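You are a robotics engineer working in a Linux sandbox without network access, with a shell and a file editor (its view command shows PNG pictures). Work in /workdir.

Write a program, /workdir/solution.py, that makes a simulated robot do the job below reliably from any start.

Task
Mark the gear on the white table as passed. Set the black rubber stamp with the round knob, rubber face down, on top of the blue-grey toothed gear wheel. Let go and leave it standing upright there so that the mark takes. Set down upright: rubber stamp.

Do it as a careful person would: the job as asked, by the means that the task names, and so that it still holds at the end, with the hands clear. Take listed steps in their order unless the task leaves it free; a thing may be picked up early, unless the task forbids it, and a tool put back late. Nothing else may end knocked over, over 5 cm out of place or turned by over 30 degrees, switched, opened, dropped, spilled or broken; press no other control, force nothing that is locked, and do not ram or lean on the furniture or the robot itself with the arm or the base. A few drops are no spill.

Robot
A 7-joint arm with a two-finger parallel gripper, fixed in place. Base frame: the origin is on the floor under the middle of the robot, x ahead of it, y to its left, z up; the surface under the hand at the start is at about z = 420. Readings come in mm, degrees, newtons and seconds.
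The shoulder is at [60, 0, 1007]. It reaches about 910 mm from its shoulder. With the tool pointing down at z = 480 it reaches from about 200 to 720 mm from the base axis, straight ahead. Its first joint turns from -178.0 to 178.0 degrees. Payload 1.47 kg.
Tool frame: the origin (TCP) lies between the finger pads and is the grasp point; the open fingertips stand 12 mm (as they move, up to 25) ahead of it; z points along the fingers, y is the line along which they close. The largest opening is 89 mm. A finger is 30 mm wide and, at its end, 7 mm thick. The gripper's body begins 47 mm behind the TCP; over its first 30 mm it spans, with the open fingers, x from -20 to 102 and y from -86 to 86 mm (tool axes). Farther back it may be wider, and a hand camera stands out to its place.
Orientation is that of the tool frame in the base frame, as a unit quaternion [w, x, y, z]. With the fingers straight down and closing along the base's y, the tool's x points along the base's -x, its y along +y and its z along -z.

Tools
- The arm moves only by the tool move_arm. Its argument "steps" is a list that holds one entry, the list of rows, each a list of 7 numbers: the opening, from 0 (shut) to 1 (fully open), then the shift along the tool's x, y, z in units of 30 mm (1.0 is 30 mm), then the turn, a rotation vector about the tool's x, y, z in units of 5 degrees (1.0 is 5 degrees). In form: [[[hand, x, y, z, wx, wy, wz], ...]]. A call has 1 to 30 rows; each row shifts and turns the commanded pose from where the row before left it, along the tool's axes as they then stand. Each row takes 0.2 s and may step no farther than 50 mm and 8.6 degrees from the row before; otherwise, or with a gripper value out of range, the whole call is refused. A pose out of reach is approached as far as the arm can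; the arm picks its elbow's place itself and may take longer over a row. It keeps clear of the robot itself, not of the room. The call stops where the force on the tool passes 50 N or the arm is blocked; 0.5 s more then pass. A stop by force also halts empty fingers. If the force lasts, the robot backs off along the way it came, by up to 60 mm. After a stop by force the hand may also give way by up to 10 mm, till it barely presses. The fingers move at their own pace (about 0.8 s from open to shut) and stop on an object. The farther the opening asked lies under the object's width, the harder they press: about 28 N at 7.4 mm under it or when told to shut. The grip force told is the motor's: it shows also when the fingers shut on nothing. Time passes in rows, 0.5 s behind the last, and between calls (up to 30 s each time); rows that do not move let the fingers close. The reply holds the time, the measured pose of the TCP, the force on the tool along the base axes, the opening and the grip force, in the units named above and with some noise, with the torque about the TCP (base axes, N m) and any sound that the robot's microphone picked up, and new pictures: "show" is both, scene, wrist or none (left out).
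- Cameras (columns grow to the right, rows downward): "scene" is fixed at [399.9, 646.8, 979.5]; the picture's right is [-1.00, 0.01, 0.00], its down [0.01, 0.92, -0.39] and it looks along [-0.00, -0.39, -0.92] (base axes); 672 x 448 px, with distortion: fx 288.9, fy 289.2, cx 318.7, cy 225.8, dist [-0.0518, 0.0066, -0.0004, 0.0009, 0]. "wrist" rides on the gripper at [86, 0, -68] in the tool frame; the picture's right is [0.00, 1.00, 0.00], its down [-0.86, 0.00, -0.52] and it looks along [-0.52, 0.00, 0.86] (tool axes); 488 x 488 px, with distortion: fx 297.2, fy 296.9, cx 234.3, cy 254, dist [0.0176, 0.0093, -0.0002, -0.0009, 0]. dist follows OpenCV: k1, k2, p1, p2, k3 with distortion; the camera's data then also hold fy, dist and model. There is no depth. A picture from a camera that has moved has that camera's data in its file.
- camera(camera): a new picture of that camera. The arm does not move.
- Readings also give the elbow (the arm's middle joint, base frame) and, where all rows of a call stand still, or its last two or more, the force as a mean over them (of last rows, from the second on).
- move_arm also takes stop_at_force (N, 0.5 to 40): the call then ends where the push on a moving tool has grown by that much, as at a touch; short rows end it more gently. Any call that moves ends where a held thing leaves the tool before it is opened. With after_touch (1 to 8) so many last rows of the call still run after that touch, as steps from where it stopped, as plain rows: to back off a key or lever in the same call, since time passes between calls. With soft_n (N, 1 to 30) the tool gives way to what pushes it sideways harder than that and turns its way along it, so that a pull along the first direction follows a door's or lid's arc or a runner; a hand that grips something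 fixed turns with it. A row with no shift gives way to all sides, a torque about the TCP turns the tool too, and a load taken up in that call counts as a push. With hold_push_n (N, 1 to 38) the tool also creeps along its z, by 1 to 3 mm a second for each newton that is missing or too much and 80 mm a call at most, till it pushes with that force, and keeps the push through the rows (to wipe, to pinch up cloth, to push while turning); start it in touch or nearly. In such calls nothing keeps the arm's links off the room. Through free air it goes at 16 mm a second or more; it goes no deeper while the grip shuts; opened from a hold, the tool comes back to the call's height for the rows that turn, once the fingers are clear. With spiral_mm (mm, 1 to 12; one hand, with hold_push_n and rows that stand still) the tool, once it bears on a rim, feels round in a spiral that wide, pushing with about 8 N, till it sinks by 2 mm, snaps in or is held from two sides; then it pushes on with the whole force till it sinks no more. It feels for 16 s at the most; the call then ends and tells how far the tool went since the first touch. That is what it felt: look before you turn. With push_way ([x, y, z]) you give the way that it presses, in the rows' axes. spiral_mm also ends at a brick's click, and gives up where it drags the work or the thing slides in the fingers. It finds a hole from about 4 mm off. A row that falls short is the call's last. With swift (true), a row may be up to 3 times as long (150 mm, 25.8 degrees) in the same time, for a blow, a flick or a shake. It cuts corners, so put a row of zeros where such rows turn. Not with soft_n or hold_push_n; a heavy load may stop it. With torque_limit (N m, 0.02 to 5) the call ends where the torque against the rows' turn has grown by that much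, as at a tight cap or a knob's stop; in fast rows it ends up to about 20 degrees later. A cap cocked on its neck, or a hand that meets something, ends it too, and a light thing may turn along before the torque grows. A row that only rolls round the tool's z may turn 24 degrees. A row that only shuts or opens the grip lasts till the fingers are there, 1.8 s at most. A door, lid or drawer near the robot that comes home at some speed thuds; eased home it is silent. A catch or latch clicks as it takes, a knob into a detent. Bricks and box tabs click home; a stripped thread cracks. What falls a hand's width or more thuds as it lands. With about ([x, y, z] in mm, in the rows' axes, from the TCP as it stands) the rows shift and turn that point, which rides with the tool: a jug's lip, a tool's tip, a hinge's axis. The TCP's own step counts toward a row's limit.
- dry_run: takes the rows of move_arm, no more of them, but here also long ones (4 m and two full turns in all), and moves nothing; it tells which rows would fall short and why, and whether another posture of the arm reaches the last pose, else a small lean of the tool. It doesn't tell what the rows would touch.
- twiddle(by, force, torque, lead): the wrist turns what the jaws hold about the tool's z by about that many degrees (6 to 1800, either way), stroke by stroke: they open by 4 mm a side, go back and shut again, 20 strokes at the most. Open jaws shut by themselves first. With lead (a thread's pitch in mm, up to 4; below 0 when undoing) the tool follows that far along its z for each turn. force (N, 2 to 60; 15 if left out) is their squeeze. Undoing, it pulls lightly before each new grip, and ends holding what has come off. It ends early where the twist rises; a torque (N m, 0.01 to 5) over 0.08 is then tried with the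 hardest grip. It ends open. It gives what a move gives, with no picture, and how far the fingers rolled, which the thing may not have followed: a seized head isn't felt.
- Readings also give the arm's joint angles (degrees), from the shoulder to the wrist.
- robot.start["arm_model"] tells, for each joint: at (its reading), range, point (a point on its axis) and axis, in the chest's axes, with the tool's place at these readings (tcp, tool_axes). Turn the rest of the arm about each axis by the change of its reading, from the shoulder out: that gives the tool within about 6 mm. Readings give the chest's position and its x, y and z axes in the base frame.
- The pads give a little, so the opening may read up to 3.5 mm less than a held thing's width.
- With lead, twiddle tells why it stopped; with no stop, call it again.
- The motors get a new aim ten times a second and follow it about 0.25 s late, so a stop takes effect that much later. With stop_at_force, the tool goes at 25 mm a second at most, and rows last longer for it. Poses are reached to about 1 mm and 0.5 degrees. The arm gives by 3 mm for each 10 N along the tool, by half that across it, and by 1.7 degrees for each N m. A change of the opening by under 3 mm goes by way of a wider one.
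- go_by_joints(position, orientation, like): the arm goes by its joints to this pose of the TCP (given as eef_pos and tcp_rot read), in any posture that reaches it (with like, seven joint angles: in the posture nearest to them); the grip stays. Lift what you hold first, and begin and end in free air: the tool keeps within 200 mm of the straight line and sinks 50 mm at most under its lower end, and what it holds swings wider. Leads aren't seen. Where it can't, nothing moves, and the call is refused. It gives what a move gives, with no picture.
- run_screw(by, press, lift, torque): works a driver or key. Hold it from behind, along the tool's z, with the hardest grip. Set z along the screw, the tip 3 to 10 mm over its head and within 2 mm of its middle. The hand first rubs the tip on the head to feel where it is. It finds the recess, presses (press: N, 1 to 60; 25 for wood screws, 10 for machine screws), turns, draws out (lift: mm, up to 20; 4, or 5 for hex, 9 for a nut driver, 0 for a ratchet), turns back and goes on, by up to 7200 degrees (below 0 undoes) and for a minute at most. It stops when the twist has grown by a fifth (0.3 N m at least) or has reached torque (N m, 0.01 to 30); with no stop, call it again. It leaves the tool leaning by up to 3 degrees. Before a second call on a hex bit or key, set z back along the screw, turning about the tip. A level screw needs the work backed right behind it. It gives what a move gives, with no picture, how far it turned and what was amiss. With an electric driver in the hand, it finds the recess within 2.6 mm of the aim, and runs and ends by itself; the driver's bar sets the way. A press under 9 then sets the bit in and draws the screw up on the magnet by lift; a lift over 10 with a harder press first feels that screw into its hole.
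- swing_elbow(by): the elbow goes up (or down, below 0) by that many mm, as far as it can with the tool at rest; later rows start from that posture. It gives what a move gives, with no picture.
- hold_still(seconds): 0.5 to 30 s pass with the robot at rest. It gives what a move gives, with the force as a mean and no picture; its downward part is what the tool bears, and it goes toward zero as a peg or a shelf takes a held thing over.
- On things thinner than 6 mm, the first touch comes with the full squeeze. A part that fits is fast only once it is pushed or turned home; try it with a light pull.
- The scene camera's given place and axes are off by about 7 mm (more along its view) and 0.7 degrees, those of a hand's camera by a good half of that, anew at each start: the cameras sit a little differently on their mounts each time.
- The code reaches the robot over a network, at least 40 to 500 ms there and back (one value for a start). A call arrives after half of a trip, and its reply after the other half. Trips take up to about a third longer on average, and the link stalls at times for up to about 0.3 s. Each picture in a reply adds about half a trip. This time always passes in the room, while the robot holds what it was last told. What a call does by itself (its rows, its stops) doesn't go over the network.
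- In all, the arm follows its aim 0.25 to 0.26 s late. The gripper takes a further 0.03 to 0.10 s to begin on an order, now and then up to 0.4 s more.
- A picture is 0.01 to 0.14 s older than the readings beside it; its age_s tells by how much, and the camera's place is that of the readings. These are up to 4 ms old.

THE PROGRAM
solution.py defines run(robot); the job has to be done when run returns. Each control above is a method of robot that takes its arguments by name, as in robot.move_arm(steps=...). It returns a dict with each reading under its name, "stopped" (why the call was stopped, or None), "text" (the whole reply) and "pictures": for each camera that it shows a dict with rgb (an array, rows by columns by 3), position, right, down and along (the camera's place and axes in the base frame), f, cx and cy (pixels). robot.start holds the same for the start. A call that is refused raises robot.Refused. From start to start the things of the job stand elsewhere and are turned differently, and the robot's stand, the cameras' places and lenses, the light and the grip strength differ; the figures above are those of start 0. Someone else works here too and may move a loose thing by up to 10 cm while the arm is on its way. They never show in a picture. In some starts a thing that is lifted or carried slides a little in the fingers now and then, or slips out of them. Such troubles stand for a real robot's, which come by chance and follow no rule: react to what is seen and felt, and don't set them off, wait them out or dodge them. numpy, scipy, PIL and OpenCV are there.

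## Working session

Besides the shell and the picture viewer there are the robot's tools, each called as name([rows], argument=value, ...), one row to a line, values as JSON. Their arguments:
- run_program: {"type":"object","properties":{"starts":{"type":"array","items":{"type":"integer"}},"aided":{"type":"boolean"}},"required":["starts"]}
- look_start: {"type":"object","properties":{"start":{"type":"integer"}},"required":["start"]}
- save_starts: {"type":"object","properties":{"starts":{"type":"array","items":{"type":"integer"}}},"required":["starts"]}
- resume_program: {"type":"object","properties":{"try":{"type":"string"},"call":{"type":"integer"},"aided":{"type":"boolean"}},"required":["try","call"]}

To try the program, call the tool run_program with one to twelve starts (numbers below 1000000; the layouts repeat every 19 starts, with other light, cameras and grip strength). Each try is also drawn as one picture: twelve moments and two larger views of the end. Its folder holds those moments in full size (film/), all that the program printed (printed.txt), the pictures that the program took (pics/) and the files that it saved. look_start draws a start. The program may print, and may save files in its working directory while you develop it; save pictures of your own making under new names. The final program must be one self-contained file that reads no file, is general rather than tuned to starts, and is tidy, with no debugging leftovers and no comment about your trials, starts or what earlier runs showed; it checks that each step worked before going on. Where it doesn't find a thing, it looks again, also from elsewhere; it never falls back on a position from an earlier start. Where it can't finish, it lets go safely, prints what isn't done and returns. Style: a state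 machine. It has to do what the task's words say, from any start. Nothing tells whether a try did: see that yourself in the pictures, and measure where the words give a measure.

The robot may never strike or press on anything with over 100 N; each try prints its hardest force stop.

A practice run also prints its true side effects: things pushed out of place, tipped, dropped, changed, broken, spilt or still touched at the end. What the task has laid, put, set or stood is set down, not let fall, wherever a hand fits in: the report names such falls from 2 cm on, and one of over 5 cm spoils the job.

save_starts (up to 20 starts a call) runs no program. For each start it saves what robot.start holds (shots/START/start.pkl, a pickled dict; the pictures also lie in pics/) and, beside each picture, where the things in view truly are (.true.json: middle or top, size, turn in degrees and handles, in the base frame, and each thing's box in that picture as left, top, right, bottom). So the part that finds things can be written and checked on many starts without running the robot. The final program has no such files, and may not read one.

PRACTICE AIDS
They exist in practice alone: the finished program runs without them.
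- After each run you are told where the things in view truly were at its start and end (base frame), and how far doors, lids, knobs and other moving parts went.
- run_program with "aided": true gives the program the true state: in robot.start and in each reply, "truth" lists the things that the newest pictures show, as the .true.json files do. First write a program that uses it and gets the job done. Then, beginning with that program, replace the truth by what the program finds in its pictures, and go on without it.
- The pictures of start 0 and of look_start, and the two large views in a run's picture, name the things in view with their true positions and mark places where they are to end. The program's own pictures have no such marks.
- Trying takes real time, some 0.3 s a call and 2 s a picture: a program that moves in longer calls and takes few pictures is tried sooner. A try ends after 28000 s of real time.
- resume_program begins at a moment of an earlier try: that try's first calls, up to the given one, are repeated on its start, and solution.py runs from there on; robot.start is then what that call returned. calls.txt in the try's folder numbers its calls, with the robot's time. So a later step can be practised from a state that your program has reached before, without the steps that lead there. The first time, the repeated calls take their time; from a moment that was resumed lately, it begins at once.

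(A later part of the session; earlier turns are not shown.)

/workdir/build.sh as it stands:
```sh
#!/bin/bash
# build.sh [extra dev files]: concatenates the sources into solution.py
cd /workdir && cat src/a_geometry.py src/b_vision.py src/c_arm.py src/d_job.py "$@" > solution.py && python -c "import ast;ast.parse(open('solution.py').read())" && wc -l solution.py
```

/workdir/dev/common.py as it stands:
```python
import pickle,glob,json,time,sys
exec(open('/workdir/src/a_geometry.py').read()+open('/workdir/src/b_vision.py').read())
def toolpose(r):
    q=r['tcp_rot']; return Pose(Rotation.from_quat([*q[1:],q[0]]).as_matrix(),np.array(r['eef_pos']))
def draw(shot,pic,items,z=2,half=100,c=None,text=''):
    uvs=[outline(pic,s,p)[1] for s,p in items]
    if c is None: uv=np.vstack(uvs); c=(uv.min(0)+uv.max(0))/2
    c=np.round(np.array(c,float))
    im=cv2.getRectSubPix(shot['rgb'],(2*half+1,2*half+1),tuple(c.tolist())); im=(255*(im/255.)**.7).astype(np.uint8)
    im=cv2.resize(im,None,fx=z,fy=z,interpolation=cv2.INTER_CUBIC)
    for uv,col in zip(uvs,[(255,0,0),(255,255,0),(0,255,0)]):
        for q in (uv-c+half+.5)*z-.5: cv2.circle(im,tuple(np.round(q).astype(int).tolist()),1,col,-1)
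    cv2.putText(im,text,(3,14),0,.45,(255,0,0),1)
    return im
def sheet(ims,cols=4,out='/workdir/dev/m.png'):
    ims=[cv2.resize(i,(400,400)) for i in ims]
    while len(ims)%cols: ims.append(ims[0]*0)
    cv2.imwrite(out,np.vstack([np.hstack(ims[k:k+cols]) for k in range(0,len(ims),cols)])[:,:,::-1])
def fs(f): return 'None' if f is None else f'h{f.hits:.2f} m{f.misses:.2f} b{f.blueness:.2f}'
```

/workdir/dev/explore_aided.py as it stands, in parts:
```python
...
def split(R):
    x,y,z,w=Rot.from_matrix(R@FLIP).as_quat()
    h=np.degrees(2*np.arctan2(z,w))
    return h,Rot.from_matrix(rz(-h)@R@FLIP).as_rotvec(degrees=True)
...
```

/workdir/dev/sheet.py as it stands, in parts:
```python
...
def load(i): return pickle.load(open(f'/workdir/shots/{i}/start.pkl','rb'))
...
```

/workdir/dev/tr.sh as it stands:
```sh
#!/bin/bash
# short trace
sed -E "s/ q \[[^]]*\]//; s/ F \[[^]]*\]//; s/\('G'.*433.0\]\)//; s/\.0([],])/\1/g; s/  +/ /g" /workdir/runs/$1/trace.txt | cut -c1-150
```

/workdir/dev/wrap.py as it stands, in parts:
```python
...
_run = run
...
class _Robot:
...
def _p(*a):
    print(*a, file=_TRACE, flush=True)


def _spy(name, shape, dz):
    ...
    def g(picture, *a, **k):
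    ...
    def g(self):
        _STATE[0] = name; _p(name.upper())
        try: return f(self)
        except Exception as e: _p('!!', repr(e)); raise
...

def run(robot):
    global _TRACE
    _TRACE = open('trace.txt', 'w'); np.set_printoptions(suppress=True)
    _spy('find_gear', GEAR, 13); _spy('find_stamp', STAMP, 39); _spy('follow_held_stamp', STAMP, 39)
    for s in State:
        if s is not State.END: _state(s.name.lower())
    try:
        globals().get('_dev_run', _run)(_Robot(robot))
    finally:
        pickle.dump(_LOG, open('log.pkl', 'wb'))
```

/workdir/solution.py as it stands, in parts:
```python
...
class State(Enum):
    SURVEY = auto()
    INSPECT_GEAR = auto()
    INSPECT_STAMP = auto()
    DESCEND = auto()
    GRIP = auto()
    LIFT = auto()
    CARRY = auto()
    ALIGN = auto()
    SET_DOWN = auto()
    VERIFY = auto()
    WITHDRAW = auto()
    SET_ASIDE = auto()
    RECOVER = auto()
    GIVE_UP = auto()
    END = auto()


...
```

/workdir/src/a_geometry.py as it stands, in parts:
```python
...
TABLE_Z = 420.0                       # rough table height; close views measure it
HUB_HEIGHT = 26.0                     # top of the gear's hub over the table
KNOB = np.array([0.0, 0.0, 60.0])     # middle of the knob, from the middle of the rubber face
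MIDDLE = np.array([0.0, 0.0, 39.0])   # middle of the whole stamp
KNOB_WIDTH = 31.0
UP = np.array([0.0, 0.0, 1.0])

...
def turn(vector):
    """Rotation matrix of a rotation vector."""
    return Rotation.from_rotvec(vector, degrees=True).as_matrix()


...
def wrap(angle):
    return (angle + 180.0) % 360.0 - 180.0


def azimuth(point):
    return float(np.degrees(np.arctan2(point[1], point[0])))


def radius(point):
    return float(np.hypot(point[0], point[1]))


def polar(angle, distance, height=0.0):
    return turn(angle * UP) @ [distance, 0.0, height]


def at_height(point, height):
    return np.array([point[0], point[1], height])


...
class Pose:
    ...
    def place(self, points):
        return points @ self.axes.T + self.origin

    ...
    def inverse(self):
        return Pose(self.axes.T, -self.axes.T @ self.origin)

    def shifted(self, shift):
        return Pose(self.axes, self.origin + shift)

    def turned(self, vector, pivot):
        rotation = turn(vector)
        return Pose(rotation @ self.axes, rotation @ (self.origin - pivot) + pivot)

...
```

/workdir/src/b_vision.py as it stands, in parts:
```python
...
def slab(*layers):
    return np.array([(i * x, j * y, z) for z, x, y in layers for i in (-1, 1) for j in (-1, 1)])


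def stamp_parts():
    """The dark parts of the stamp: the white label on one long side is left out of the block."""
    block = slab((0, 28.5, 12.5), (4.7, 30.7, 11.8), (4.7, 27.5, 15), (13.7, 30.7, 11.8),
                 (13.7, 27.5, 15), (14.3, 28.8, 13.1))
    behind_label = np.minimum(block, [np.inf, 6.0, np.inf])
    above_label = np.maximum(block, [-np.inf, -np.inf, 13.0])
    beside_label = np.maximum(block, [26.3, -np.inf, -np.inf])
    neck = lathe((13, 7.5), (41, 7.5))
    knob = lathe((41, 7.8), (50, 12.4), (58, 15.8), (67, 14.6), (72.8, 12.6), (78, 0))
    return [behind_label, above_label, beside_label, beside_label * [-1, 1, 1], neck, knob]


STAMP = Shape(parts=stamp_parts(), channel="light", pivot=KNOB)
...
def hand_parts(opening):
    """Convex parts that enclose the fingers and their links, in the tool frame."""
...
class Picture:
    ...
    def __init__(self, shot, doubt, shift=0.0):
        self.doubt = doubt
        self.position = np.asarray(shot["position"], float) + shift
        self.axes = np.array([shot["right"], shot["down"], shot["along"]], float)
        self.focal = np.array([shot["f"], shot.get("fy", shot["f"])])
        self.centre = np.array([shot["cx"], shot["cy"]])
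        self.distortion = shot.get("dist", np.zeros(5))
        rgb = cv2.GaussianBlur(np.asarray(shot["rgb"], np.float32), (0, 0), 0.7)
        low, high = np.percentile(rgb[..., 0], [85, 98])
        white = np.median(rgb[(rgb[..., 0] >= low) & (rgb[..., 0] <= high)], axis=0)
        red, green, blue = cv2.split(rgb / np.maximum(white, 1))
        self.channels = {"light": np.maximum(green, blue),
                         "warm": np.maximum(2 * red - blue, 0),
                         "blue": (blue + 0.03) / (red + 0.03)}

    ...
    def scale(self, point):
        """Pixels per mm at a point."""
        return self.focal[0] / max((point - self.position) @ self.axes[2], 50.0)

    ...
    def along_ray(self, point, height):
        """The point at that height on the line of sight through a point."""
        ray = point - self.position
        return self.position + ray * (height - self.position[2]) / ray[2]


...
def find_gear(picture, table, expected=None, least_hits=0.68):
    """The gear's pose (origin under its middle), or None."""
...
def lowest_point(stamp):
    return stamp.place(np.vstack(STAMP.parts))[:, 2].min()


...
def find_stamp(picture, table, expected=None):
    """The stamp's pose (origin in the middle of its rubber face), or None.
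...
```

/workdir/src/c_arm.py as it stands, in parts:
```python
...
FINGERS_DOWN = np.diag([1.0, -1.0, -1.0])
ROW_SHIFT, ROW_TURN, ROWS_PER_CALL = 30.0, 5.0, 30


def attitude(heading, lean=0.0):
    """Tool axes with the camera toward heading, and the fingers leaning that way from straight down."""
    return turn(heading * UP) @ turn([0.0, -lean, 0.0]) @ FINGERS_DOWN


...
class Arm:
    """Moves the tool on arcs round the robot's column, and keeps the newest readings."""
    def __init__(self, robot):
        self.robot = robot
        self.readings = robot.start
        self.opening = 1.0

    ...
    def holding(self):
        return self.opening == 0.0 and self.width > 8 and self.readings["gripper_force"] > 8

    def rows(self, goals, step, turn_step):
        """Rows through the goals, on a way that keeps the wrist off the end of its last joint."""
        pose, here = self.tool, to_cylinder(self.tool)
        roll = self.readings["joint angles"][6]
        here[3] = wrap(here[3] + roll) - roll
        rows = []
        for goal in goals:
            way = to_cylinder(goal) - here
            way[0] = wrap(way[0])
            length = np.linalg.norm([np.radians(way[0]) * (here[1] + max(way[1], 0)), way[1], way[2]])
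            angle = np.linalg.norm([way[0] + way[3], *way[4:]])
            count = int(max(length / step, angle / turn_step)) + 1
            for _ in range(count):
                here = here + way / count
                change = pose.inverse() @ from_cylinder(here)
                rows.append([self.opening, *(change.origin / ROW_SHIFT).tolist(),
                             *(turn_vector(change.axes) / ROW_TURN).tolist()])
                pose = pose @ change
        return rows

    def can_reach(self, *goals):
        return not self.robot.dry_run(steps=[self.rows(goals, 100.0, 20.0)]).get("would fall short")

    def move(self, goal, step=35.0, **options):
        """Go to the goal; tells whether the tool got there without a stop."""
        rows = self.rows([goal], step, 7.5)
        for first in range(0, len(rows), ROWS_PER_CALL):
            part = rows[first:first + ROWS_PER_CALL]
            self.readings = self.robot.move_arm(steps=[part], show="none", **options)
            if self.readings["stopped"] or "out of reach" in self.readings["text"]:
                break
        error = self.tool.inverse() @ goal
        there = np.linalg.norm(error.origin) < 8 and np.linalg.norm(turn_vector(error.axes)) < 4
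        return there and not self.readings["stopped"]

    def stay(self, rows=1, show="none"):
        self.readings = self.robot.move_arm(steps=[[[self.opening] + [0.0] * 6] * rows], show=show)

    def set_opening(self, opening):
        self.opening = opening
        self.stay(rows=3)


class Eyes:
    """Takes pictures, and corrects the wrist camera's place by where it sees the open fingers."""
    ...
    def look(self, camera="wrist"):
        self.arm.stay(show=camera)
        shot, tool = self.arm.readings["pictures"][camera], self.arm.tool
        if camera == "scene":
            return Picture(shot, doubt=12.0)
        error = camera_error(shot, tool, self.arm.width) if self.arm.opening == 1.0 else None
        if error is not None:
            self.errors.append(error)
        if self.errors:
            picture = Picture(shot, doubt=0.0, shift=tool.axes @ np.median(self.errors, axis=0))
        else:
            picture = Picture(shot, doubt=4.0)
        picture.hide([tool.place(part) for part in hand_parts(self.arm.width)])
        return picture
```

```bash
cd /workdir && export OMP_NUM_THREADS=1 && time python dev/replay.py 010,012 find_stamp 0.5 | cut -c1-190 && cp src/b_vision.py dev/b_vision_v3.py && python - <<'EOF'
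p='src/b_vision.py'; s=open(p).read()
def rep(a,b):
    global s
    assert s.count(a)==1,a
    s=s.replace(a,b)
rep('''        self.channels = {"light": np.maximum(green, blue),
''','''        table = self.along_ray(self.position + self.axes[2], TABLE_Z)
        label = np.ones((2 * round(3 * self.scale(table)) + 1,) * 2)
        self.channels = {"light": cv2.morphologyEx(np.maximum(green, blue), cv2.MORPH_OPEN, label),
''')
open(p,'w').write(s)
EOF
time python dev/replay.py 010,012 find_stamp 0.5 | cut -c1-190
```

```text
010_start39 36 descend wrist [-0.6 -0.7  2.4] -5.2 h0.99 m0.01 tilt 89
012_start54 22 inspect_stamp wrist None None h0.00 m1.00 tilt 89
012_start54 33 descend wrist None None h0.00 m1.00 tilt 89
012_start54 47 descend wrist [-0.3 -0.8 -5.7] -14.7 h0.80 m0.07 tilt 89
012_start57 61 survey scene [-15.4 -66.4  10.6] -20.0 h0.74 m0.09 tilt 85
012_start59 25 descend wrist None None h0.00 m1.00 tilt 89
012_start59 51 descend wrist [-1.2  4.7 -7.6] -1.4 h0.81 m0.00 tilt 89
012_start59 65 inspect_stamp wrist [-1.   1.2  2.5] 5.8 h0.93 m0.07 tilt 89
012_start61 63 descend wrist [-0.8 -0.2 -1.7] 5.3 h0.83 m0.03 tilt 89
012_start62 21 inspect_stamp wrist None None h0.00 m1.00 tilt 89
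('descend', 'wrist', 'lying') 52 xy,z,tilt,h,m,t: [0.15 0.72 4.81] [-7.61  0.34  2.38] [ 0.04  2.91 14.7 ] [0.75 0.95 1.  ] [0.   0.01 0.13] [ 0.06  0.13 10.2 ]
('descend', 'wrist', 'up') 93 xy,z,tilt,h,m,t: [0.02 0.57 1.82] [-1.58  0.44  2.21] [0.04 0.38 1.27] [0.63 1.   1.  ] [0.   0.   0.03] [ 0.05  0.12 10.36]
('inspect_stamp', 'wrist', 'lying') 33 xy,z,tilt,h,m,t: [0.1  1.49 3.27] [-4.1  -0.24  2.53] [0.04 0.88 5.76] [0.73 0.87 1.  ] [0.   0.02 0.16] [ 0.07  2.8  10.45]
('inspect_stamp', 'wrist', 'up') 46 xy,z,tilt,h,m,t: [0.07 0.83 2.85] [-3.54 -0.01  1.34] [0.09 0.38 1.09] [0.81 1.   1.  ] [0.   0.   0.02] [0.05 0.12 1.57]
('survey', 'scene', 'lying') 10 xy,z,tilt,h,m,t: [15.45 18.42 68.13] [-3.08 -1.85 10.63] [ 1.08  4.13 20.  ] [0.73 0.74 0.98] [0.   0.   0.09] [2.09 3.43 7.31]
('survey', 'scene', 'up') 4 xy,z,tilt,h,m,t: [ 6.4  12.92 16.79] [-7.28 -4.35 -2.73] [0.23 0.31 0.38] [0.96 1.   1.  ] [0. 0. 0.] [0.32 0.45 0.65]
('survey', 'wrist', 'lying') 7 xy,z,tilt,h,m,t: [0.44 2.   3.08] [-0.54  2.03  3.35] [0.19 1.93 5.55] [0.74 0.77 0.99] [0.   0.03 0.16] [ 2.28  9.16 10.47]
('survey', 'wrist', 'up') 19 xy,z,tilt,h,m,t: [0.64 2.37 5.33] [-5.08 -1.27  3.05] [0.1  0.5  0.93] [0.73 0.98 1.  ] [0.   0.   0.05] [0.33 0.71 8.83]
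('verify', 'wrist', 'up') 20 xy,z,tilt,h,m,t: [0.16 0.82 2.84] [-4.44 -0.01  1.94] [0.03 0.41 2.37] [0.78 0.87 0.97] [0.   0.   0.05] [0.08 0.12 9.45]
Still running in the background as job /tmp/bash_jobs.1000/ede957dd416a (pid 4515).
real	5m32.023s
user	9m15.474s
sys	0m2.119s
```

```bash
tail -n +20 /tmp/bash_jobs.1000/ede957dd416a/stdout; cat /tmp/bash_jobs.1000/ede957dd416a/stderr
```

```text
010_start39 36 descend wrist [-0.6 -0.8  2.4] -5.2 h0.98 m0.00 tilt 89
010_start40 25 descend wrist None None h0.00 m1.00 tilt 0
012_start53 46 descend wrist [0.4 0.  1.7] -5.1 h0.99 m0.01 tilt 89
012_start54 22 inspect_stamp wrist None None h0.00 m1.00 tilt 89
012_start54 33 descend wrist None None h0.00 m1.00 tilt 89
012_start56 37 verify wrist [-0.3  5.5  7.2] 1.0 h0.75 m0.00 tilt 0
012_start57 21 inspect_stamp wrist None None h0.00 m1.00 tilt 85
012_start57 32 inspect_stamp wrist None None h0.00 m1.00 tilt 85
012_start57 51 inspect_stamp wrist None None h0.00 m1.00 tilt 85
012_start57 70 inspect_stamp wrist None None h0.00 m1.00 tilt 85
012_start57 89 inspect_stamp wrist None None h0.00 m1.00 tilt 85
012_start57 108 inspect_stamp wrist None None h0.00 m1.00 tilt 85
012_start59 25 descend wrist None None h0.00 m1.00 tilt 89
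012_start59 65 inspect_stamp wrist [-0.9  1.1  1.9] 5.5 h0.90 m0.06 tilt 89
012_start62 21 inspect_stamp wrist None None h0.00 m1.00 tilt 89
012_start63 52 verify wrist [1.9 2.4 6. ] 0.2 h0.76 m0.01 tilt 0
('descend', 'wrist', 'lying') 52 xy,z,tilt,h,m,t: [0.11 0.67 2.41] [-2.33  0.4   2.42] [0.02 3.3  5.15] [0.64 0.94 1.  ] [0.   0.01 0.11] [0.05 0.12 9.72]
('descend', 'wrist', 'up') 92 xy,z,tilt,h,m,t: [0.05 0.6  1.77] [-1.58  0.44  2.1 ] [0.05 0.42 1.39] [0.53 0.96 1.  ] [0.   0.   0.02] [ 0.05  0.13 10.4 ]
('inspect_stamp', 'wrist', 'lying') 27 xy,z,tilt,h,m,t: [0.23 1.66 3.24] [-4.13 -0.66  1.89] [0.06 0.7  5.46] [0.76 0.92 1.  ] [0.   0.02 0.15] [ 0.11  2.44 10.05]
('inspect_stamp', 'wrist', 'up') 46 xy,z,tilt,h,m,t: [0.07 0.82 2.87] [-3.55 -0.    1.29] [0.1  0.39 1.61] [0.73 0.99 1.  ] [0.   0.   0.02] [ 0.05  0.12 10.18]
('survey', 'scene', 'lying') 14 xy,z,tilt,h,m,t: [15.46 17.52 18.63] [-3.65 -2.67  5.82] [1.1  4.15 4.23] [0.74 0.76 0.99] [0.   0.   0.02] [1.98 3.27 4.2 ]
('survey', 'scene', 'up') 4 xy,z,tilt,h,m,t: [ 5.26 13.19 17.77] [-7.75 -4.94 -2.63] [0.11 0.35 0.42] [0.94 1.   1.  ] [0. 0. 0.] [0.51 0.83 0.99]
('survey', 'wrist', 'lying') 4 xy,z,tilt,h,m,t: [0.38 1.49 1.92] [-0.79  0.71  3.2 ] [0.15 0.98 1.88] [0.79 0.84 0.99] [0.   0.13 0.16] [2.71 8.73 8.93]
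('survey', 'wrist', 'up') 18 xy,z,tilt,h,m,t: [0.7  2.13 5.09] [-3.94 -1.36  2.1 ] [0.16 0.5  0.86] [0.78 0.93 1.  ] [0.   0.   0.03] [ 0.32  0.74 10.06]
('verify', 'wrist', 'up') 20 xy,z,tilt,h,m,t: [0.11 0.75 5.47] [-3.9  -0.25  7.19] [0.12 0.41 1.99] [0.67 0.8  0.94] [0.   0.   0.03] [ 0.05  8.33 10.82]

real	5m32.023s
user	9m15.474s
sys	0m2.119s

real	5m57.900s
user	10m4.940s
sys	0m2.172s
```

```bash
cd /workdir && cp dev/b_vision_v3.py src/b_vision.py && cp src/d_job.py dev/d_job_v2.py && cat > src/d_job.py <<'EOF'


# ---------------------------------------------------------------- the job

TRAVEL_HEIGHT = 180.0                 # TCP over the table: clear of all things, and good for looking
CLEAR_HEIGHT = 290.0                  # TCP over the table for a wide view, and at the end
CARRY_HEIGHT = 45.0                   # the carried stamp's lowest point over the table
SWING_HEIGHT = 75.0                   # the knob's height at which the stamp hangs free
UPRIGHT = 8.0                         # a stamp that tilts more than this has toppled
CENTRED = 8.0                         # the stamp stands flat if it is this near the hub's middle
NARROW = 52.0                         # opening for a toppled stamp, which may lie beside something
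LOOSE = 1.2                           # an opening this much under the knob's width lets it pivot
TOUCH = 3.0
MAX_STATES = 250

# Where to look for things: the camera, and the azimuth to which the hand goes first.
VIEWS = [("wrist", None), ("scene", None), ("wrist", 20), ("wrist", 55), ("scene", None),
         ("wrist", 90), ("wrist", -15), ("wrist", -50)]

# Turns of the hand for one approach after another, should the fingers find no room.
SKEWS = [0, 0, 35, -35]


class State(Enum):
    SURVEY = auto()
    INSPECT_GEAR = auto()
    INSPECT_STAMP = auto()
    DESCEND = auto()
    GRIP = auto()
    LIFT = auto()
    CARRY = auto()
    ALIGN = auto()
    SET_DOWN = auto()
    VERIFY = auto()
    WITHDRAW = auto()
    SWING_UPRIGHT = auto()
    CARRY_ASIDE = auto()
    SET_ON_TABLE = auto()
    RECOVER = auto()
    GIVE_UP = auto()
    END = auto()


class Setback(Exception):
    """A step did not work."""


def lean_for(distance):
    """The outward lean of the fingers with which the arm reaches that far."""
    return float(np.clip((distance - 660) / 4, 0, 30))


def finger_depth(axes):
    """How far below the TCP the fingers reach when they hold the knob."""
    return -(np.vstack(hand_parts(KNOB_WIDTH)) @ axes[2]).min()


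def stands_on(stamp, gear):
    foot, knob = stamp.origin - gear.origin, stamp.place(KNOB) - gear.origin
    return max(radius(foot), radius(knob)) < CENTRED and abs(foot[2] - HUB_HEIGHT) < 10


class Job:
    """Each state is the method of its name: it returns the next state, or raises Setback."""

    def __init__(self, robot):
        self.arm = Arm(robot)
        self.eyes = Eyes(self.arm)
        self.views = cycle(VIEWS)
        self.skews = cycle(SKEWS)
        self.table = TABLE_Z
        self.gear = None              # poses where last seen; None while unknown
        self.stamp = None
        self.held = None              # the stamp's pose in the tool frame, while it is gripped
        self.grip_axes = None
        self.clear_spot = None        # where the stamp stood at first

    # ---- states of the plain way

    def survey(self):
        """Find roughly what is unknown, from one view after another."""
        for camera, angle in islice(self.views, 2 * len(VIEWS)):
            if angle is not None:
                self.travel(Pose(attitude(angle, 25), polar(angle, 540, self.table + CLEAR_HEIGHT)))
            picture = self.eyes.look(camera)
            self.gear = self.gear or find_gear(picture, self.table)
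            self.stamp = self.stamp or find_stamp(picture, self.table)
            if self.gear and self.stamp:
                return State.INSPECT_GEAR
        print(f"The {'stamp' if self.gear else 'gear'} is nowhere to be seen.")
        return State.GIVE_UP

    def inspect_gear(self):
        self.hover(self.gear.origin)
        self.gear = find_gear(self.eyes.look(), self.table, self.gear)
        if not self.gear:
            raise Setback("the gear is not where it was seen")
        self.table = self.gear.origin[2]
        return State.INSPECT_STAMP

    def inspect_stamp(self):
        """See how the stamp rests, and choose a grip that the arm can reach."""
        self.hover(self.stamp.place(KNOB))
        self.see_stamp()
        if self.clear_spot is None:
            self.clear_spot = self.stamp.origin
        for axes in self.possible_grips(next(self.skews)):
            self.grip_axes = axes
            if self.arm.can_reach(self.grip_pose(110), self.grip_pose(0)):
                return State.DESCEND
        raise Setback("the stamp is out of reach")

    def descend(self):
        """Bring the open fingers round the knob, looking again on the way."""
        self.go(self.grip_pose(110))
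        if self.toppled:
            self.arm.set_opening(NARROW)
        for clearance in (55, 0, 0, 0):
            self.go(self.grip_pose(clearance), step=10, stop_at_force=2 * TOUCH)
            self.see_stamp()
            error = np.linalg.norm(self.grip_pose(clearance).origin - self.arm.tool.origin)
            if error > 15:
                raise Setback("the stamp has moved")
            if clearance == 0 and error < 4:
                return State.GRIP
        raise Setback("the fingers do not settle round the knob")

    def grip(self):
        self.arm.set_opening(SHUT)
        if not self.arm.holding or abs(self.arm.width - KNOB_WIDTH) > 4:
            raise Setback("the fingers did not close on the knob")
        held = self.arm.tool.inverse() @ self.stamp
        self.held = held.shifted([0.0, -held.place(KNOB)[1], 0.0])
        self.skews = cycle(SKEWS)
        return State.SWING_UPRIGHT if self.toppled else State.LIFT

    def lift(self):
        """Raise the stamp; go on to the gear if its place is known and this grip reaches it."""
        self.raise_stamp()
        return State.CARRY if self.gear and self.can_set_down(self.gear.origin, HUB_HEIGHT) else State.CARRY_ASIDE

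    def carry(self):
        self.go(self.bearing(self.gear.origin, CARRY_HEIGHT), step=16)
        return State.ALIGN

    def align(self):
        """Centre the rubber face over the hub, as the camera sees it now."""
        for _ in range(6):
            if self.see_offset_from_hub() < 2.5:
                return State.SET_DOWN
            self.go(self.bearing(self.gear.origin, CARRY_HEIGHT), step=16)
        raise Setback("the stamp does not settle over the hub")

    def set_down(self):
        self.touch_down()
        if self.see_offset_from_hub() > CENTRED - 2:
            raise Setback("the stamp is off the hub's middle")
        self.let_go()
        self.stamp = Pose(self.stamp.axes, at_height(self.stamp.origin, self.table + HUB_HEIGHT))
        return State.VERIFY

    def verify(self):
        """With the hand clear, see that the stamp stays upright on the hub."""
        spot = self.gear.origin
        for back in (0, 70):
            self.hover(polar(azimuth(spot), radius(spot) - back))
            self.arm.stay(rows=5)
            picture = self.eyes.look()
            gear, stamp = find_gear(picture, self.table, self.gear), find_stamp(picture, self.table, self.stamp)
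            if gear and stamp and stands_on(stamp, gear):
                return State.WITHDRAW
        self.gear, self.stamp = gear, stamp
        raise Setback("the stamp is not seen upright on the hub")

    def withdraw(self):
        self.arm.move(Pose(self.arm.tool.axes, at_height(self.arm.tool.origin, self.table + CLEAR_HEIGHT)))
        print("Done: the stamp stands upright on the gear.")
        return State.END

    # ---- states for when something has gone wrong

    def swing_upright(self):
        """Raise a toppled stamp in a loose grip, so that it swings down under its knob."""
        middle = self.stamp.place(MIDDLE)
        top = at_height(middle, max(lowest_point(self.stamp), self.table) + SWING_HEIGHT)
        self.arm.set_opening(self.arm.width - LOOSE)
        self.arm.move(self.arm.tool.shifted(top - self.stamp.place(KNOB)), step=5)
        self.arm.stay(rows=5)
        self.arm.set_opening(SHUT)
        self.check_grip()
        lying = self.carried
        pivot_axis = np.cross(lying.axes[:, 2], UP)
        hanging = lying.turned(lying.tilt * pivot_axis / np.linalg.norm(pivot_axis), lying.place(KNOB))
        self.held = self.arm.tool.inverse() @ hanging
        lay_in_the_open = self.stamp.tilt > 80 and radius(middle - self.gear.origin) > 100
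        return State.SET_ON_TABLE if lay_in_the_open else State.CARRY_ASIDE

    def carry_aside(self):
        """Take the stamp to the clear spot, or as far toward it as this grip reaches."""
        self.raise_stamp()
        here = self.carried.origin
        spots = (here + share * (self.clear_spot - here) for share in (1.0, 0.7, 0.4))
        spot = next((spot for spot in spots if self.can_set_down(spot, 0.0)), None)
        if spot is not None:
            self.go(self.bearing(spot, CARRY_HEIGHT), step=16)
        return State.SET_ON_TABLE

    def set_on_table(self):
        """Stand the stamp on the table, to grip it anew."""
        self.touch_down()
        self.let_go()
        return State.INSPECT_GEAR if self.gear else State.SURVEY

    def recover(self):
        """Go on from what the hand holds and what is still known."""
        self.arm.stay(rows=2)
        if self.held and self.arm.holding:
            return State.LIFT
        self.let_go()
        return State.INSPECT_STAMP if self.gear and self.stamp else State.SURVEY

    def give_up(self):
        print("Not done: the stamp could not be seen to stand upright on the gear.")
        if self.held and self.arm.holding:
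            self.feel_down()
        self.let_go()
        return State.END

    # ---- motions

    def go(self, goal, **options):
        arrived = self.arm.move(goal, **options)
        self.check_grip()
        if not arrived:
            raise Setback(self.arm.readings["stopped"] or "the arm does not reach that far")

    def rise(self):
        tool = self.arm.tool
        if tool.origin[2] < self.table + TRAVEL_HEIGHT - 15:
            self.go(Pose(tool.axes, at_height(tool.origin, self.table + TRAVEL_HEIGHT)), step=20)

    def travel(self, goal):
        self.rise()
        self.go(goal)

    def hover(self, point):
        angle, distance = azimuth(point), np.clip(radius(point), 350, 780)
        self.travel(Pose(attitude(angle, lean_for(distance)), polar(angle, distance, self.table + TRAVEL_HEIGHT)))

    def raise_stamp(self):
        """Lift the held stamp just over the other things."""
        rise = max(self.table + CARRY_HEIGHT - lowest_point(self.carried), 0.0)
        self.go(self.arm.tool.shifted(rise * UP), step=12)

    def feel_down(self):
        """Lower the hand until something touches, at most until the fingers are just over the table."""
        tool = self.arm.tool
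        lowest = at_height(tool.origin, self.table + finger_depth(tool.axes) + 4)
        self.arm.move(Pose(tool.axes, lowest), step=2, stop_at_force=TOUCH)

    def touch_down(self):
        """Lower the held stamp until it bears on something and sinks no farther."""
        for _ in range(4):
            height = self.arm.tool.origin[2]
            self.feel_down()
            self.check_grip()
            if not self.arm.readings["stopped"]:
                break
            if height - self.arm.tool.origin[2] < 3:
                return
        raise Setback("the stamp does not touch down")

    def let_go(self):
        """End with the fingers open and at travel height; empty fingers rise before they open."""
        if self.held:
            self.stamp, self.held = self.carried, None
        if not self.arm.holding:
            self.rise()
        self.arm.set_opening(OPEN)
        if self.arm.width < OPEN - 9:
            raise Setback("the fingers do not open")
        self.rise()

    # ---- senses

    def check_grip(self):
        if self.held and not self.arm.holding:
            raise Setback("the stamp has slipped out of the fingers")

    def see_stamp(self):
        self.stamp = find_stamp(self.eyes.look(), self.table, self.stamp)
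        if not self.stamp:
            raise Setback("the stamp is not where it was seen")

    def see_offset_from_hub(self):
        """How far the held stamp's rubber face is beside the middle of the gear, which it partly hides."""
        picture = self.eyes.look()
        self.check_grip()
        self.gear = find_gear(picture, self.table, self.gear, least_hits=0.45)
        if not self.gear:
            self.gear = find_gear(self.eyes.look("scene"), self.table)
            raise Setback("the gear is not under the stamp")
        return radius(self.carried.origin - self.gear.origin)

    # ---- poses

    @property
    def toppled(self):
        return self.stamp.tilt > UPRIGHT

    @property
    def carried(self):
        return self.arm.tool @ self.held

    def possible_grips(self, skew):
        """Tool axes for gripping the knob, the steeper ones first; across the stamp if it has toppled."""
        knob = self.stamp.place(KNOB)
        if self.toppled:
            lean = lean_for(radius(knob))
            twist = wrap(2 * (azimuth(self.stamp.origin - knob) - azimuth(knob) + skew)) / 2
        else:
            lean, twist = lean_for(max(radius(knob), radius(self.gear.origin) + 35)), skew
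        return [attitude(azimuth(knob), lean + more) @ turn(-twist * UP) for more in (0, 7, 14, 21)]

    def grip_pose(self, clearance):
        """The tool at the knob, raised by clearance; the fingers keep off what a toppled stamp lies on."""
        rise = finger_depth(self.grip_axes) + 4 - KNOB_WIDTH / 2 if self.toppled else 2.0
        return Pose(self.grip_axes, self.stamp.place(KNOB) + (rise + clearance) * UP)

    def bearing(self, spot, height):
        """The tool pose that holds the stamp upright at that height over a spot, with the camera outward."""
        up = self.held.axes[:, 2]
        ahead = np.cross([0.0, -1.0, 0.0], up)
        ahead /= np.linalg.norm(ahead)
        axes = turn(azimuth(spot) * UP) @ np.array([ahead, np.cross(up, ahead), up])
        return Pose(axes, at_height(spot, self.table + height) - axes @ self.held.origin)

    def can_set_down(self, spot, height):
        return self.arm.can_reach(self.bearing(spot, CARRY_HEIGHT), self.bearing(spot, height - 10))


def run(robot):
    job, state = Job(robot), State.SURVEY
    for _ in range(MAX_STATES):
        state = step(job, state, robot.Refused)
        if state is State.END:
            return
    step(job, State.GIVE_UP, robot.Refused)


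def step(job, state, refused):
    """Run one state, and tell the next."""
    try:
        return getattr(job, state.name.lower())()
    except (Setback, refused) as reason:
        print(f"{state.name}: {reason}")
        return State.END if state is State.GIVE_UP else State.RECOVER
EOF
python - <<'EOF'
p='/workdir/src/d_job.py'; s=open(p).read()
def rep(a,b):
    global s
    assert s.count(a)==1,a
    s=s.replace(a,b)
s=s[:s.index('def run(robot):')]+'''def run(robot):
    job, state = Job(robot), State.SURVEY
    for _ in range(MAX_STATES):
        state = job.step(state)
        if state is State.END:
            return
    job.step(State.GIVE_UP)
'''
rep('''    # ---- states of the plain way
''','''    def step(self, state):
        """Run one state, and tell the next."""
        try:
            return getattr(self, state.name.lower())()
        except (Setback, self.arm.robot.Refused) as reason:
            print(f"{state.name}: {reason}")
            return State.END if state is State.GIVE_UP else State.RECOVER

    # ---- states of the plain way
''')
open(p,'w').write(s)
p='/workdir/src/c_arm.py'; s=open(p).read()
rep("ROW_SHIFT, ROW_TURN, ROWS_PER_CALL = 30.0, 5.0, 30\n","ROW_SHIFT, ROW_TURN, ROWS_PER_CALL = 30.0, 5.0, 30\nSHUT, OPEN = 0.0, 89.0                # openings of the fingers\n")
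rep("self.opening = 1.0","self.opening = OPEN")
rep("self.opening == 0.0","self.opening == SHUT")
rep("rows.append([self.opening, ","rows.append([self.opening / OPEN, ")
rep("[[[self.opening] + [0.0] * 6] * rows]","[[[self.opening / OPEN] + [0.0] * 6] * rows]")
rep("self.arm.opening == 1.0","self.arm.opening == OPEN")
open(p,'w').write(s)
p='/workdir/dev/wrap.py'; s=open(p).read()
rep("; _spy('follow_held_stamp', STAMP, 39)","")
open(p,'w').write(s)
EOF
cat > dev/scn_topple.py <<'EOF'


def _dev_run(robot):
    rng = np.random.default_rng(int(abs(robot.start['pictures']['scene']['position'][0]) * 1000))
    def once(self):
        Job.carry = carry
        pads = [t['centre'] for r in _LOG for t in r.get('truth', []) if t['name'] == 'ink pad']
        home = self.carried.origin
        for _ in range(60):
            kind = rng.random()
            centre = self.gear.origin if kind < .45 or (kind < .65 and not pads) else np.array(pads[-1]) if kind < .65 else home
            spot = centre + polar(azimuth(home - centre) + rng.uniform(-80, 80), rng.uniform(45, 135))
            if centre is home: spot = home + rng.uniform(0, .6) * (self.gear.origin - home)
            way = azimuth(centre - spot) + rng.uniform(-100, 100) if centre is not home else rng.uniform(0, 360)
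            if radius(spot) < 500 or radius(spot + polar(way, 80)) < 470: continue
            goal = self.bearing(spot, CARRY_HEIGHT)
            stamp = goal @ self.held
            tilted = goal.turned(polar(way + 90, rng.uniform(34, 46)), stamp.origin)
            tilted = tilted.shifted((self.table + 30 - lowest_point(tilted @ self.held)) * UP)
            if self.arm.can_reach(goal, tilted): break
        else:
            return carry(self)
        _p('DEV TOPPLE at', round(kind, 2), (spot - centre).round(), 'way', round(way))
        self.go(goal, step=30)
        self.go(tilted, step=30)
        self.arm.set_opening(OPEN)
        raise Setback('dev topple')
    carry = Job.carry
    Job.carry = once
    _run(robot)
EOF
./build.sh dev/wrap.py
```

```text
948 solution.py
```

```bash
cd /workdir && for s in 54 57 59 61 63; do echo $s $(python - <<EOF
import pickle
L=pickle.load(open('runs/012_start$s/log.pkl','rb'))
t=[r['clock'] for r in L if r['state']=='recover'][2]
print([l.split()[0] for l in open('runs/012_start$s/calls.txt') if l.split()[1]==str(t)],t)
EOF
); done
```

```text
54 ['24'] 50.8
57 ['24'] 40.3
59 ['21'] 32.3
61 ['21'] 32.8
63 ['22'] 36.5
```

resume_program(try="012_start63", call=22, aided=true)

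```text
start 63: the program ran to its end; ended at 171 s after 85 calls; force stops 0; side effects: none; picture: runs/014_start63/film.png
truly, at the start (base frame, mm): rubber stamp middle [427.0, 71.0, 459.0], turned -129.0 degrees; drive gear middle [481.0, 484.0, 433.0], turned 79.0 degrees
truly, at the end (base frame, mm): rubber stamp middle [479.0, 482.0, 485.0], turned -27.0 degrees; drive gear middle [481.0, 484.0, 433.0], turned 79.0 degrees
Done: the stamp stands upright on the gear.
```

resume_program(try="012_start54", call=24, aided=true)

```text
start 54: the program ran to its end; ended at 257 s after 89 calls; force stops 0; side effects: none; picture: runs/015_start54/film.png
truly, at the start (base frame, mm): rubber stamp middle [713.0, 154.0, 459.0], turned -75.0 degrees; drive gear middle [284.0, 366.0, 433.0], turned -87.0 degrees
truly, at the end (base frame, mm): rubber stamp middle [284.0, 365.0, 485.0], turned -55.0 degrees; drive gear middle [284.0, 366.0, 433.0], turned -87.0 degrees
INSPECT_STAMP: the stamp is not where it was seen
DESCEND: the stamp is not where it was seen
Done: the stamp stands upright on the gear.
```

resume_program(try="012_start53", call=23, aided=true)

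```text
start 53: the program ran to its end; ended at 260 s after 102 calls; force stops 0; side effects: none; picture: runs/016_start53/film.png
truly, at the start (base frame, mm): rubber stamp middle [491.0, 278.0, 459.0], turned -155.0 degrees; drive gear middle [219.0, 578.0, 433.0], turned -80.0 degrees; ink pad middle [545.0, 375.0, 428.0], turned 45.0 degrees
truly, at the end (base frame, mm): rubber stamp middle [219.0, 579.0, 485.0], turned 174.0 degrees; drive gear middle [219.0, 578.0, 433.0], turned -80.0 degrees
CARRY: the stamp has slipped out of the fingers
Done: the stamp stands upright on the gear.
```

```bash
cd /workdir && cat > dev/short.sh <<'EOF'
#!/bin/bash
/workdir/dev/tr.sh $1 | grep -v -E "^RECOVER|dry:" | sed -E "s/stopped in row [0-9]+: the //; s/\('S', //" | cut -c1-110
EOF
chmod +x dev/short.sh; for r in 014_start63 015_start54 016_start53; do echo == $r; dev/short.sh $r | grep -E -B3 -A12 "^SWING" | grep -v "^--"; done
```

```text
== 014_start63
 find_stamp [410.1 385.6 436.1] yaw -27 tilt 90.1 h0.93 m0.04 b1.45 0.1s 
GRIP
 56.7 3 n [401 368 449] w 31.2 28.0 [410, 386, 436], -28, 89) 
SWING_UPRIGHT
 57.9 3 n [401 368 449] w 31.2 2.5 [410, 386, 436], -28, 89) 
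 61.0 13 n [409 385 510] w 31.2 2.4 [412, 391, 475], -28, 29) 
 62.6 5 n [409 385 510] w 31.2 2.3 [412, 391, 475], -28, 28) 
 64.0 3 n [409 385 510] w 31.2 25.8 [412, 391, 475], -28, 28) 
SET_ON_TABLE
 66.4 30 n [410 385 495] w 31.2 25.8 [413, 392, 460], -28, 28) force on the tool changed by as much a 
 67.4 24 n [410 386 495] w 31.2 25.8 [413, 392, 460], -28, 28) force on the tool changed by as much a 
 69.2 3 n [410 386 495] w 88.9 0.0 [400, 367, 436], -28, 89) 
 71.0 6 n [407 386 599] w 88.9 0.0 [400, 367, 436], -28, 89) 
INSPECT_GEAR
 72.5 4 n [484 482 604] w 88.9 0.1 [400, 367, 436], -28, 89) 
 73.3 1 w [484 481 604] w 88.9 0.2 [400, 367, 436], -28, 89) 
 find_stamp [400.2 367.4 436.2] yaw -28 tilt 90.1 h0.93 m0.04 b1.45 0.1s 
GRIP
 88.8 3 n [391 349 449] w 31.4 27.8 [400, 367, 436], -28, 89) 
SWING_UPRIGHT
 90.0 3 n [391 349 449] w 31.4 8.5 [400, 367, 436], -28, 89) 
 93.2 13 n [400 366 508] w 31.4 3.5 [405, 376, 475], -28, 36) 
 94.8 5 n [400 366 508] w 31.4 3.6 [405, 376, 475], -28, 36) 
 96.2 3 n [400 366 507] w 31.4 25.0 [405, 376, 474], -28, 36) 
SET_ON_TABLE
 98.8 30 n [400 367 492] w 31.4 25.7 [405, 376, 459], -28, 36) force on the tool changed by as much 
 99.9 22 n [400 367 492] w 31.4 25.3 [405, 376, 459], -28, 36) force on the tool changed by as much a 
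 101.7 3 n [400 367 492] w 88.7 0.0 [396, 359, 436], -28, 89) 
 103.6 6 n [400 367 602] w 88.7 0.1 [396, 359, 436], -28, 89) 
INSPECT_GEAR
 105.2 5 n [480 482 599] w 88.7 0.1 [396, 359, 436], -28, 89) 
 106.0 1 w [481 482 599] w 88.7 0.0 [396, 359, 436], -28, 89) 
 find_stamp [395.7 358.7 436.3] yaw -28 tilt 90.2 h0.93 m0.05 b1.45 0.1s 
GRIP
 121.6 3 n [385 340 449] w 31.5 27.9 [395, 359, 436], -28, 89) 
SWING_UPRIGHT
 122.8 3 n [385 340 449] w 31.5 2.1 [395, 359, 436], -28, 89) 
 126.0 13 n [394 359 508] w 31.5 2.3 [397, 365, 473], -28, 22) 
 127.6 5 n [394 359 508] w 31.5 2.0 [397, 364, 472], -28, 22) 
 129.2 3 n [394 359 508] w 31.5 24.8 [397, 364, 472], -28, 22) 
SET_ON_TABLE
 131.4 30 n [396 359 497] w 31.5 24.4 [399, 365, 461], -28, 22) force on the tool changed by as much a 
 132.4 25 n [396 359 497] w 31.5 24.9 [399, 364, 461], -28, 22) force on the tool changed by as much a 
 134.6 3 n [395 359 496] w 88.9 0.1 [406, 378, 459], -28, 0) 
 136.4 6 n [396 358 600] w 88.9 0.1 [406, 378, 459], -28, 0) 
INSPECT_GEAR
 138.1 5 n [479 484 600] w 88.9 0.0 [406, 378, 459], -28, 0) 
 138.9 1 w [479 484 600] w 88.9 0.1 [406, 378, 459], -28, 0) 
== 015_start54
 find_stamp [511.5 358.6 435.6] yaw 112 tilt 87.8 h0.79 m0.00 b1.47 4.2s 
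GRIP
 149.6 3 n [531 364 448] w 31.5 28.1 [510, 357, 436], -69, 89) 
SWING_UPRIGHT
 151.1 3 n [531 364 448] w 31.5 2.7 [510, 357, 436], -69, 89) 
 154.6 13 n [511 358 506] w 31.5 2.0 [504, 356, 472], -70, 24) 
 156.4 5 n [511 358 506] w 31.5 2.1 [504, 356, 472], -70, 24) 
 158.1 3 n [511 358 506] w 31.5 24.9 [504, 356, 472], -70, 24) 
SET_ON_TABLE
 160.5 29 n [512 358 495] w 31.5 25.4 [505, 355, 461], -70, 24) force on the tool changed by as much a 
 161.9 24 n [512 357 495] w 31.5 25.0 [504, 355, 461], -70, 25) force on the tool changed by as much a 
 164.0 3 n [512 357 495] w 89.0 0.0 [533, 365, 436], -70, 89) 
 166.2 6 n [512 356 600] w 89.0 0.1 [533, 365, 436], -70, 89) 
INSPECT_GEAR
 168.7 8 n [285 364 603] w 89.0 0.1 [533, 365, 436], -70, 89) 
 169.8 1 w [285 364 603] w 89.0 0.0 [533, 365, 436], -70, 89) 
 find_stamp [533.7 365.4 434.9] yaw 110 tilt 89.1 h0.81 m0.01 b1.46 4.6s 
GRIP
 194.1 3 n [554 372 449] w 31.8 28.3 [533, 365, 436], -70, 89) 
SWING_UPRIGHT
 195.6 3 n [554 372 449] w 31.8 1.0 [533, 365, 436], -70, 89) 
 199.6 13 n [534 365 509] w 30.3 0.5 [526, 362, 459], -73, 0) 
 201.5 5 n [534 366 509] w 30.3 0.0 [526, 362, 459], -73, 0) 
 203.2 3 n [534 366 509] w 29.9 27.6 [526, 363, 459], -73, 0) 
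SET_ON_TABLE
 204.6 30 n [535 366 509] w 29.9 27.8 [527, 363, 459], -73, 0) force on the tool changed by as much a 
 206.7 3 n [535 366 509] w 89.0 0.0 [527, 363, 459], -73, 0) 
 208.7 5 n [534 366 601] w 89.0 0.1 [527, 363, 459], -73, 0) 
INSPECT_GEAR
 211.2 8 n [284 362 601] w 89.0 0.1 [527, 363, 459], -73, 0) 
 212.3 1 w [285 362 600] w 89.0 0.0 [527, 363, 459], -73, 0) 
 find_gear [284. 365.8 433.3] yaw -0 tilt 0.0 h1.00 m0.00 b1.62 0.1s 
== 016_start53
 find_stamp [479.7 297.7 435.4] yaw 16 tilt 88.1 h0.81 m0.12 b1.05 5.1s 
GRIP
 79.8 3 n [486 278 450] w 31.6 23.0 [480, 297, 436], -163, 89) 
SWING_UPRIGHT
 81.1 3 n [485 278 450] w 31.6 5.9 [480, 297, 436], -163, 89) 
 82.3 13 n [486 280 455] w 31.9 1.8 [481, 297, 436], -163, 89) held thing left the tool; the commande 
 84.0 5 n [485 280 454] w 31.9 2.4 [480, 297, 436], -163, 89) 
 85.6 3 n [485 280 454] w 31.6 21.1 [480, 297, 436], -163, 89) 
SET_ON_TABLE
 86.8 3 n [484 280 455] w 31.6 20.7 [479, 297, 436], -163, 89) force on the tool changed by as much a 
 88.8 3 n [486 280 454] w 88.8 0.0 [480, 297, 436], -163, 89) 
 91.1 8 n [484 280 602] w 88.8 0.0 [480, 297, 436], -163, 89) 
INSPECT_GEAR
 94.4 13 n [223 576 598] w 88.8 0.1 [480, 297, 436], -163, 89) 
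 95.3 1 w [220 576 599] w 88.8 0.2 [480, 297, 436], -163, 89) 
 find_gear [219.6 577.8 433.4] yaw -0 tilt 0.0 h1.00 m0.00 b1.66 0.1s 
 find_stamp [480.2 297.9 431.5] yaw -164 tilt 75.5 h0.77 m0.07 b0.58 5.2s 
GRIP
 123.9 3 n [486 279 449] w 31.6 22.9 [480, 297, 436], -164, 89) 
SWING_UPRIGHT
 125.2 3 n [486 279 449] w 31.6 2.6 [480, 297, 436], -164, 89) 
 128.6 13 n [481 298 507] w 31.6 2.7 [479, 304, 473], -163, 29) 
 130.3 5 n [481 298 507] w 31.6 2.9 [479, 304, 473], -163, 28) 
 131.8 3 n [481 298 507] w 31.6 21.0 [479, 304, 473], -163, 28) 
CARRY_ASIDE
 133.1 3 n [480 297 537] w 31.6 21.4 [478, 304, 503], -163, 28) 
 136.1 10 n [470 333 537] w 31.6 21.0 [476, 337, 503], 126, 28) 
SET_ON_TABLE
 140.8 30 n [472 334 502] w 31.6 21.1 [477, 338, 468], 126, 28) force on the tool changed by as much 
 142.0 27 n [471 334 501] w 31.6 21.1 [477, 338, 467], 126, 29) force on the tool changed by as much a 
 144.0 3 n [471 334 502] w 88.3 0.0 [452, 316, 436], 126, 89) 
 145.9 5 n [470 334 602] w 88.3 0.0 [452, 316, 436], 126, 89) 
 find_stamp [451.5 315.2 435.5] yaw -54 tilt 88.0 h0.84 m0.13 b1.07 5.3s 
GRIP
 181.3 3 n [436 303 447] w 31.6 23.3 [452, 315, 436], 127, 89) 
SWING_UPRIGHT
 182.6 3 n [436 303 447] w 31.6 1.2 [452, 315, 436], 127, 89) 
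 186.6 13 n [452 316 507] w 31.0 1.5 [458, 321, 459], 136, 2) 
 188.3 5 n [452 316 507] w 31.0 1.1 [458, 321, 459], 136, 2) 
 189.8 3 n [452 316 506] w 31.0 21.1 [458, 321, 459], 136, 2) 
SET_ON_TABLE
 191.1 29 n [452 317 506] w 31.0 20.9 [457, 320, 459], 136, 0) force on the tool changed by as much a 
 193.1 3 n [452 316 506] w 88.3 0.0 [457, 320, 459], 136, 0) 
 194.8 5 n [451 315 601] w 88.3 0.0 [457, 320, 459], 136, 0) 
INSPECT_GEAR
 197.8 11 n [221 578 601] w 88.3 0.1 [457, 320, 459], 136, 0) 
 198.7 1 w [220 578 601] w 88.3 0.0 [457, 320, 459], 136, 0) 
 find_gear [219.7 577.6 433.2] yaw -0 tilt 0.0 h1.00 m0.00 b1.66 0.1s 
```

```bash
cd /workdir && python - <<'EOF'
p='/workdir/src/d_job.py'; s=open(p).read()
def rep(a,b):
    global s
    assert s.count(a)==1,a
    s=s.replace(a,b)
def between(a,b): return s[s.index(a):s.index(b)]
rep("SWING_HEIGHT = 75.0                   # the knob's height at which the stamp hangs free\n","")
rep(between("NARROW = 52.0","TOUCH = 3.0"),'''NARROW = 52.0                         # an opening that clears the knob, and things beside it too
LOOSE_SQUEEZE = 2.2                   # a squeeze at which the knob pivots between the pads
''')
rep("    SWING_UPRIGHT = auto()\n","    TIP_UP = auto()\n")
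rep('''        return State.SWING_UPRIGHT if self.toppled else State.LIFT
''','''        return State.TIP_UP if self.lies_in_the_open else State.LIFT
''')
rep(between("    def lift(self):","    def carry(self):"),'''    def lift(self):
        """Raise the stamp just over the other things; go on to the gear if this grip allows it."""
        rise = max(self.table + CARRY_HEIGHT - lowest_point(self.carried), 0.0)
        self.go(self.arm.tool.shifted(rise * UP), step=12)
        if self.gear and not self.toppled and self.can_set_down(self.over_gear()):
            return State.CARRY
        return State.SET_ASIDE

''')
s=s.replace("self.bearing(self.gear.origin, CARRY_HEIGHT)","self.over_gear()")
rep("    CARRY_ASIDE = auto()\n    SET_ON_TABLE = auto()\n","    SET_ASIDE = auto()\n")
rep(between("    def swing_upright(self):","    def recover(self):"),'''    def tip_up(self):
        """Stand a lying stamp up: the knob pivots in a loose grip, on an arc about the rubber's edge."""
        self.loosen_grip()
        start, lying = self.arm.tool, self.stamp
        heading = azimuth(lying.origin - lying.place(KNOB))
        lever = np.hypot(KNOB[2], np.abs(lying.axes[2, :2]) @ RUBBER)
        angles = np.radians([-35, -23, -11, 0, 12])
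        advances = lever * (np.sin(angles) - np.sin(angles[0]))
        rises = lever * np.cos(angles) - KNOB_WIDTH / 2 - 2
        self.arm.move(*(start.shifted(polar(heading, *shift)) for shift in zip(advances, rises)), step=4)
        self.let_go()
        return State.INSPECT_STAMP

    def set_aside(self):
        """Put the stamp down on the clear spot, or as near to it as this grip reaches, to grip it anew."""
        tool, here = self.arm.tool, self.carried.place(MIDDLE)
        for share in (1.0, 0.7, 0.4):
            spot = here + share * (self.clear_spot - here)
            goal = tool.turned((azimuth(spot) - azimuth(here)) * UP, here).shifted(at_height(spot - here, 0.0))
            if self.can_set_down(goal):
                self.go(goal, step=16)
                break
        self.touch_down()
        self.let_go()
        return State.INSPECT_GEAR if self.gear else State.SURVEY

''')
rep(between("    def raise_stamp(self):","    def touch_down(self):"),'''    def feel_down(self):
        """Lower the hand as far as the first touch, at most until the fingers reach the table's height."""
        tool = self.arm.tool
        lowest = at_height(tool.origin, self.table + finger_depth(tool.axes) - 2)
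        self.arm.move(Pose(tool.axes, lowest), step=2, stop_at_force=TOUCH)

''')
rep(between("    def let_go(self):","    # ---- senses"),'''    def loosen_grip(self):
        opening = self.arm.width - 1.0
        for _ in range(8):
            self.arm.set_opening(opening)
            self.arm.stay()
            excess = self.arm.readings["gripper_force"] - LOOSE_SQUEEZE
            if abs(excess) < 0.8:
                return
            opening += 0.15 * excess
        raise Setback("the grip does not loosen as it should")

    def let_go(self):
        """Open just enough to clear the knob, rise, and then open fully."""
        if self.held:
            self.stamp, self.held = self.carried, None
        self.arm.set_opening(max(self.arm.opening, NARROW))
        if self.arm.width < NARROW - 6:
            raise Setback("the fingers do not open")
        self.rise()
        self.arm.set_opening(OPEN)

''')
rep('''    @property
    def carried(self):''','''    @property
    def lies_in_the_open(self):
        knob_on_table = abs(self.stamp.place(KNOB)[2] - self.table - KNOB_WIDTH / 2) < 4
        return knob_on_table and radius(self.stamp.place(MIDDLE) - self.gear.origin) > 110

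    @property
    def carried(self):''')
rep(between("    def bearing(self","def run(robot)"),'''    def over_gear(self):
        """The tool pose that holds the stamp upright over the gear's middle, with the camera outward."""
        up = self.held.axes[:, 2]
        ahead = np.cross([0.0, -1.0, 0.0], up)
        ahead /= np.linalg.norm(ahead)
        axes = turn(azimuth(self.gear.origin) * UP) @ np.array([ahead, np.cross(up, ahead), up])
        return Pose(axes, at_height(self.gear.origin, self.table + CARRY_HEIGHT) - axes @ self.held.origin)

    def can_set_down(self, above):
        return self.arm.can_reach(above, above.shifted(-CARRY_HEIGHT * UP))


''')
open(p,'w').write(s)
p='/workdir/src/c_arm.py'; s=open(p).read()
rep('''    def move(self, goal, step=35.0, **options):
        """Go to the goal; tells whether the tool got there without a stop."""
        rows = self.rows([goal], step, 7.5)''','''    def move(self, *goals, step=35.0, **options):
        """Go through the goals; tells whether the tool got to the last one without a stop."""
        rows = self.rows(goals, step, 7.5)''')
rep("error = self.tool.inverse() @ goal\n","error = self.tool.inverse() @ goals[-1]\n")
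open(p,'w').write(s)
p='/workdir/src/a_geometry.py'; s=open(p).read()
rep("KNOB_WIDTH = 31.0\n","RUBBER = np.array([28.5, 12.5])       # half the rubber face's length and width\nKNOB_WIDTH = 31.0\n")
open(p,'w').write(s)
p='/workdir/src/b_vision.py'; s=open(p).read()
rep("slab((0, 28.5, 12.5), ","slab((0, *RUBBER), ")
open(p,'w').write(s)
p='/workdir/dev/scn_topple.py'; s=open(p).read()
rep("goal = self.bearing(spot, CARRY_HEIGHT)","g = self.gear; self.gear = Pose(g.axes, spot); goal = self.over_gear(); self.gear = g")
open(p,'w').write(s)
EOF
./build.sh dev/wrap.py
```

```text
954 solution.py
```

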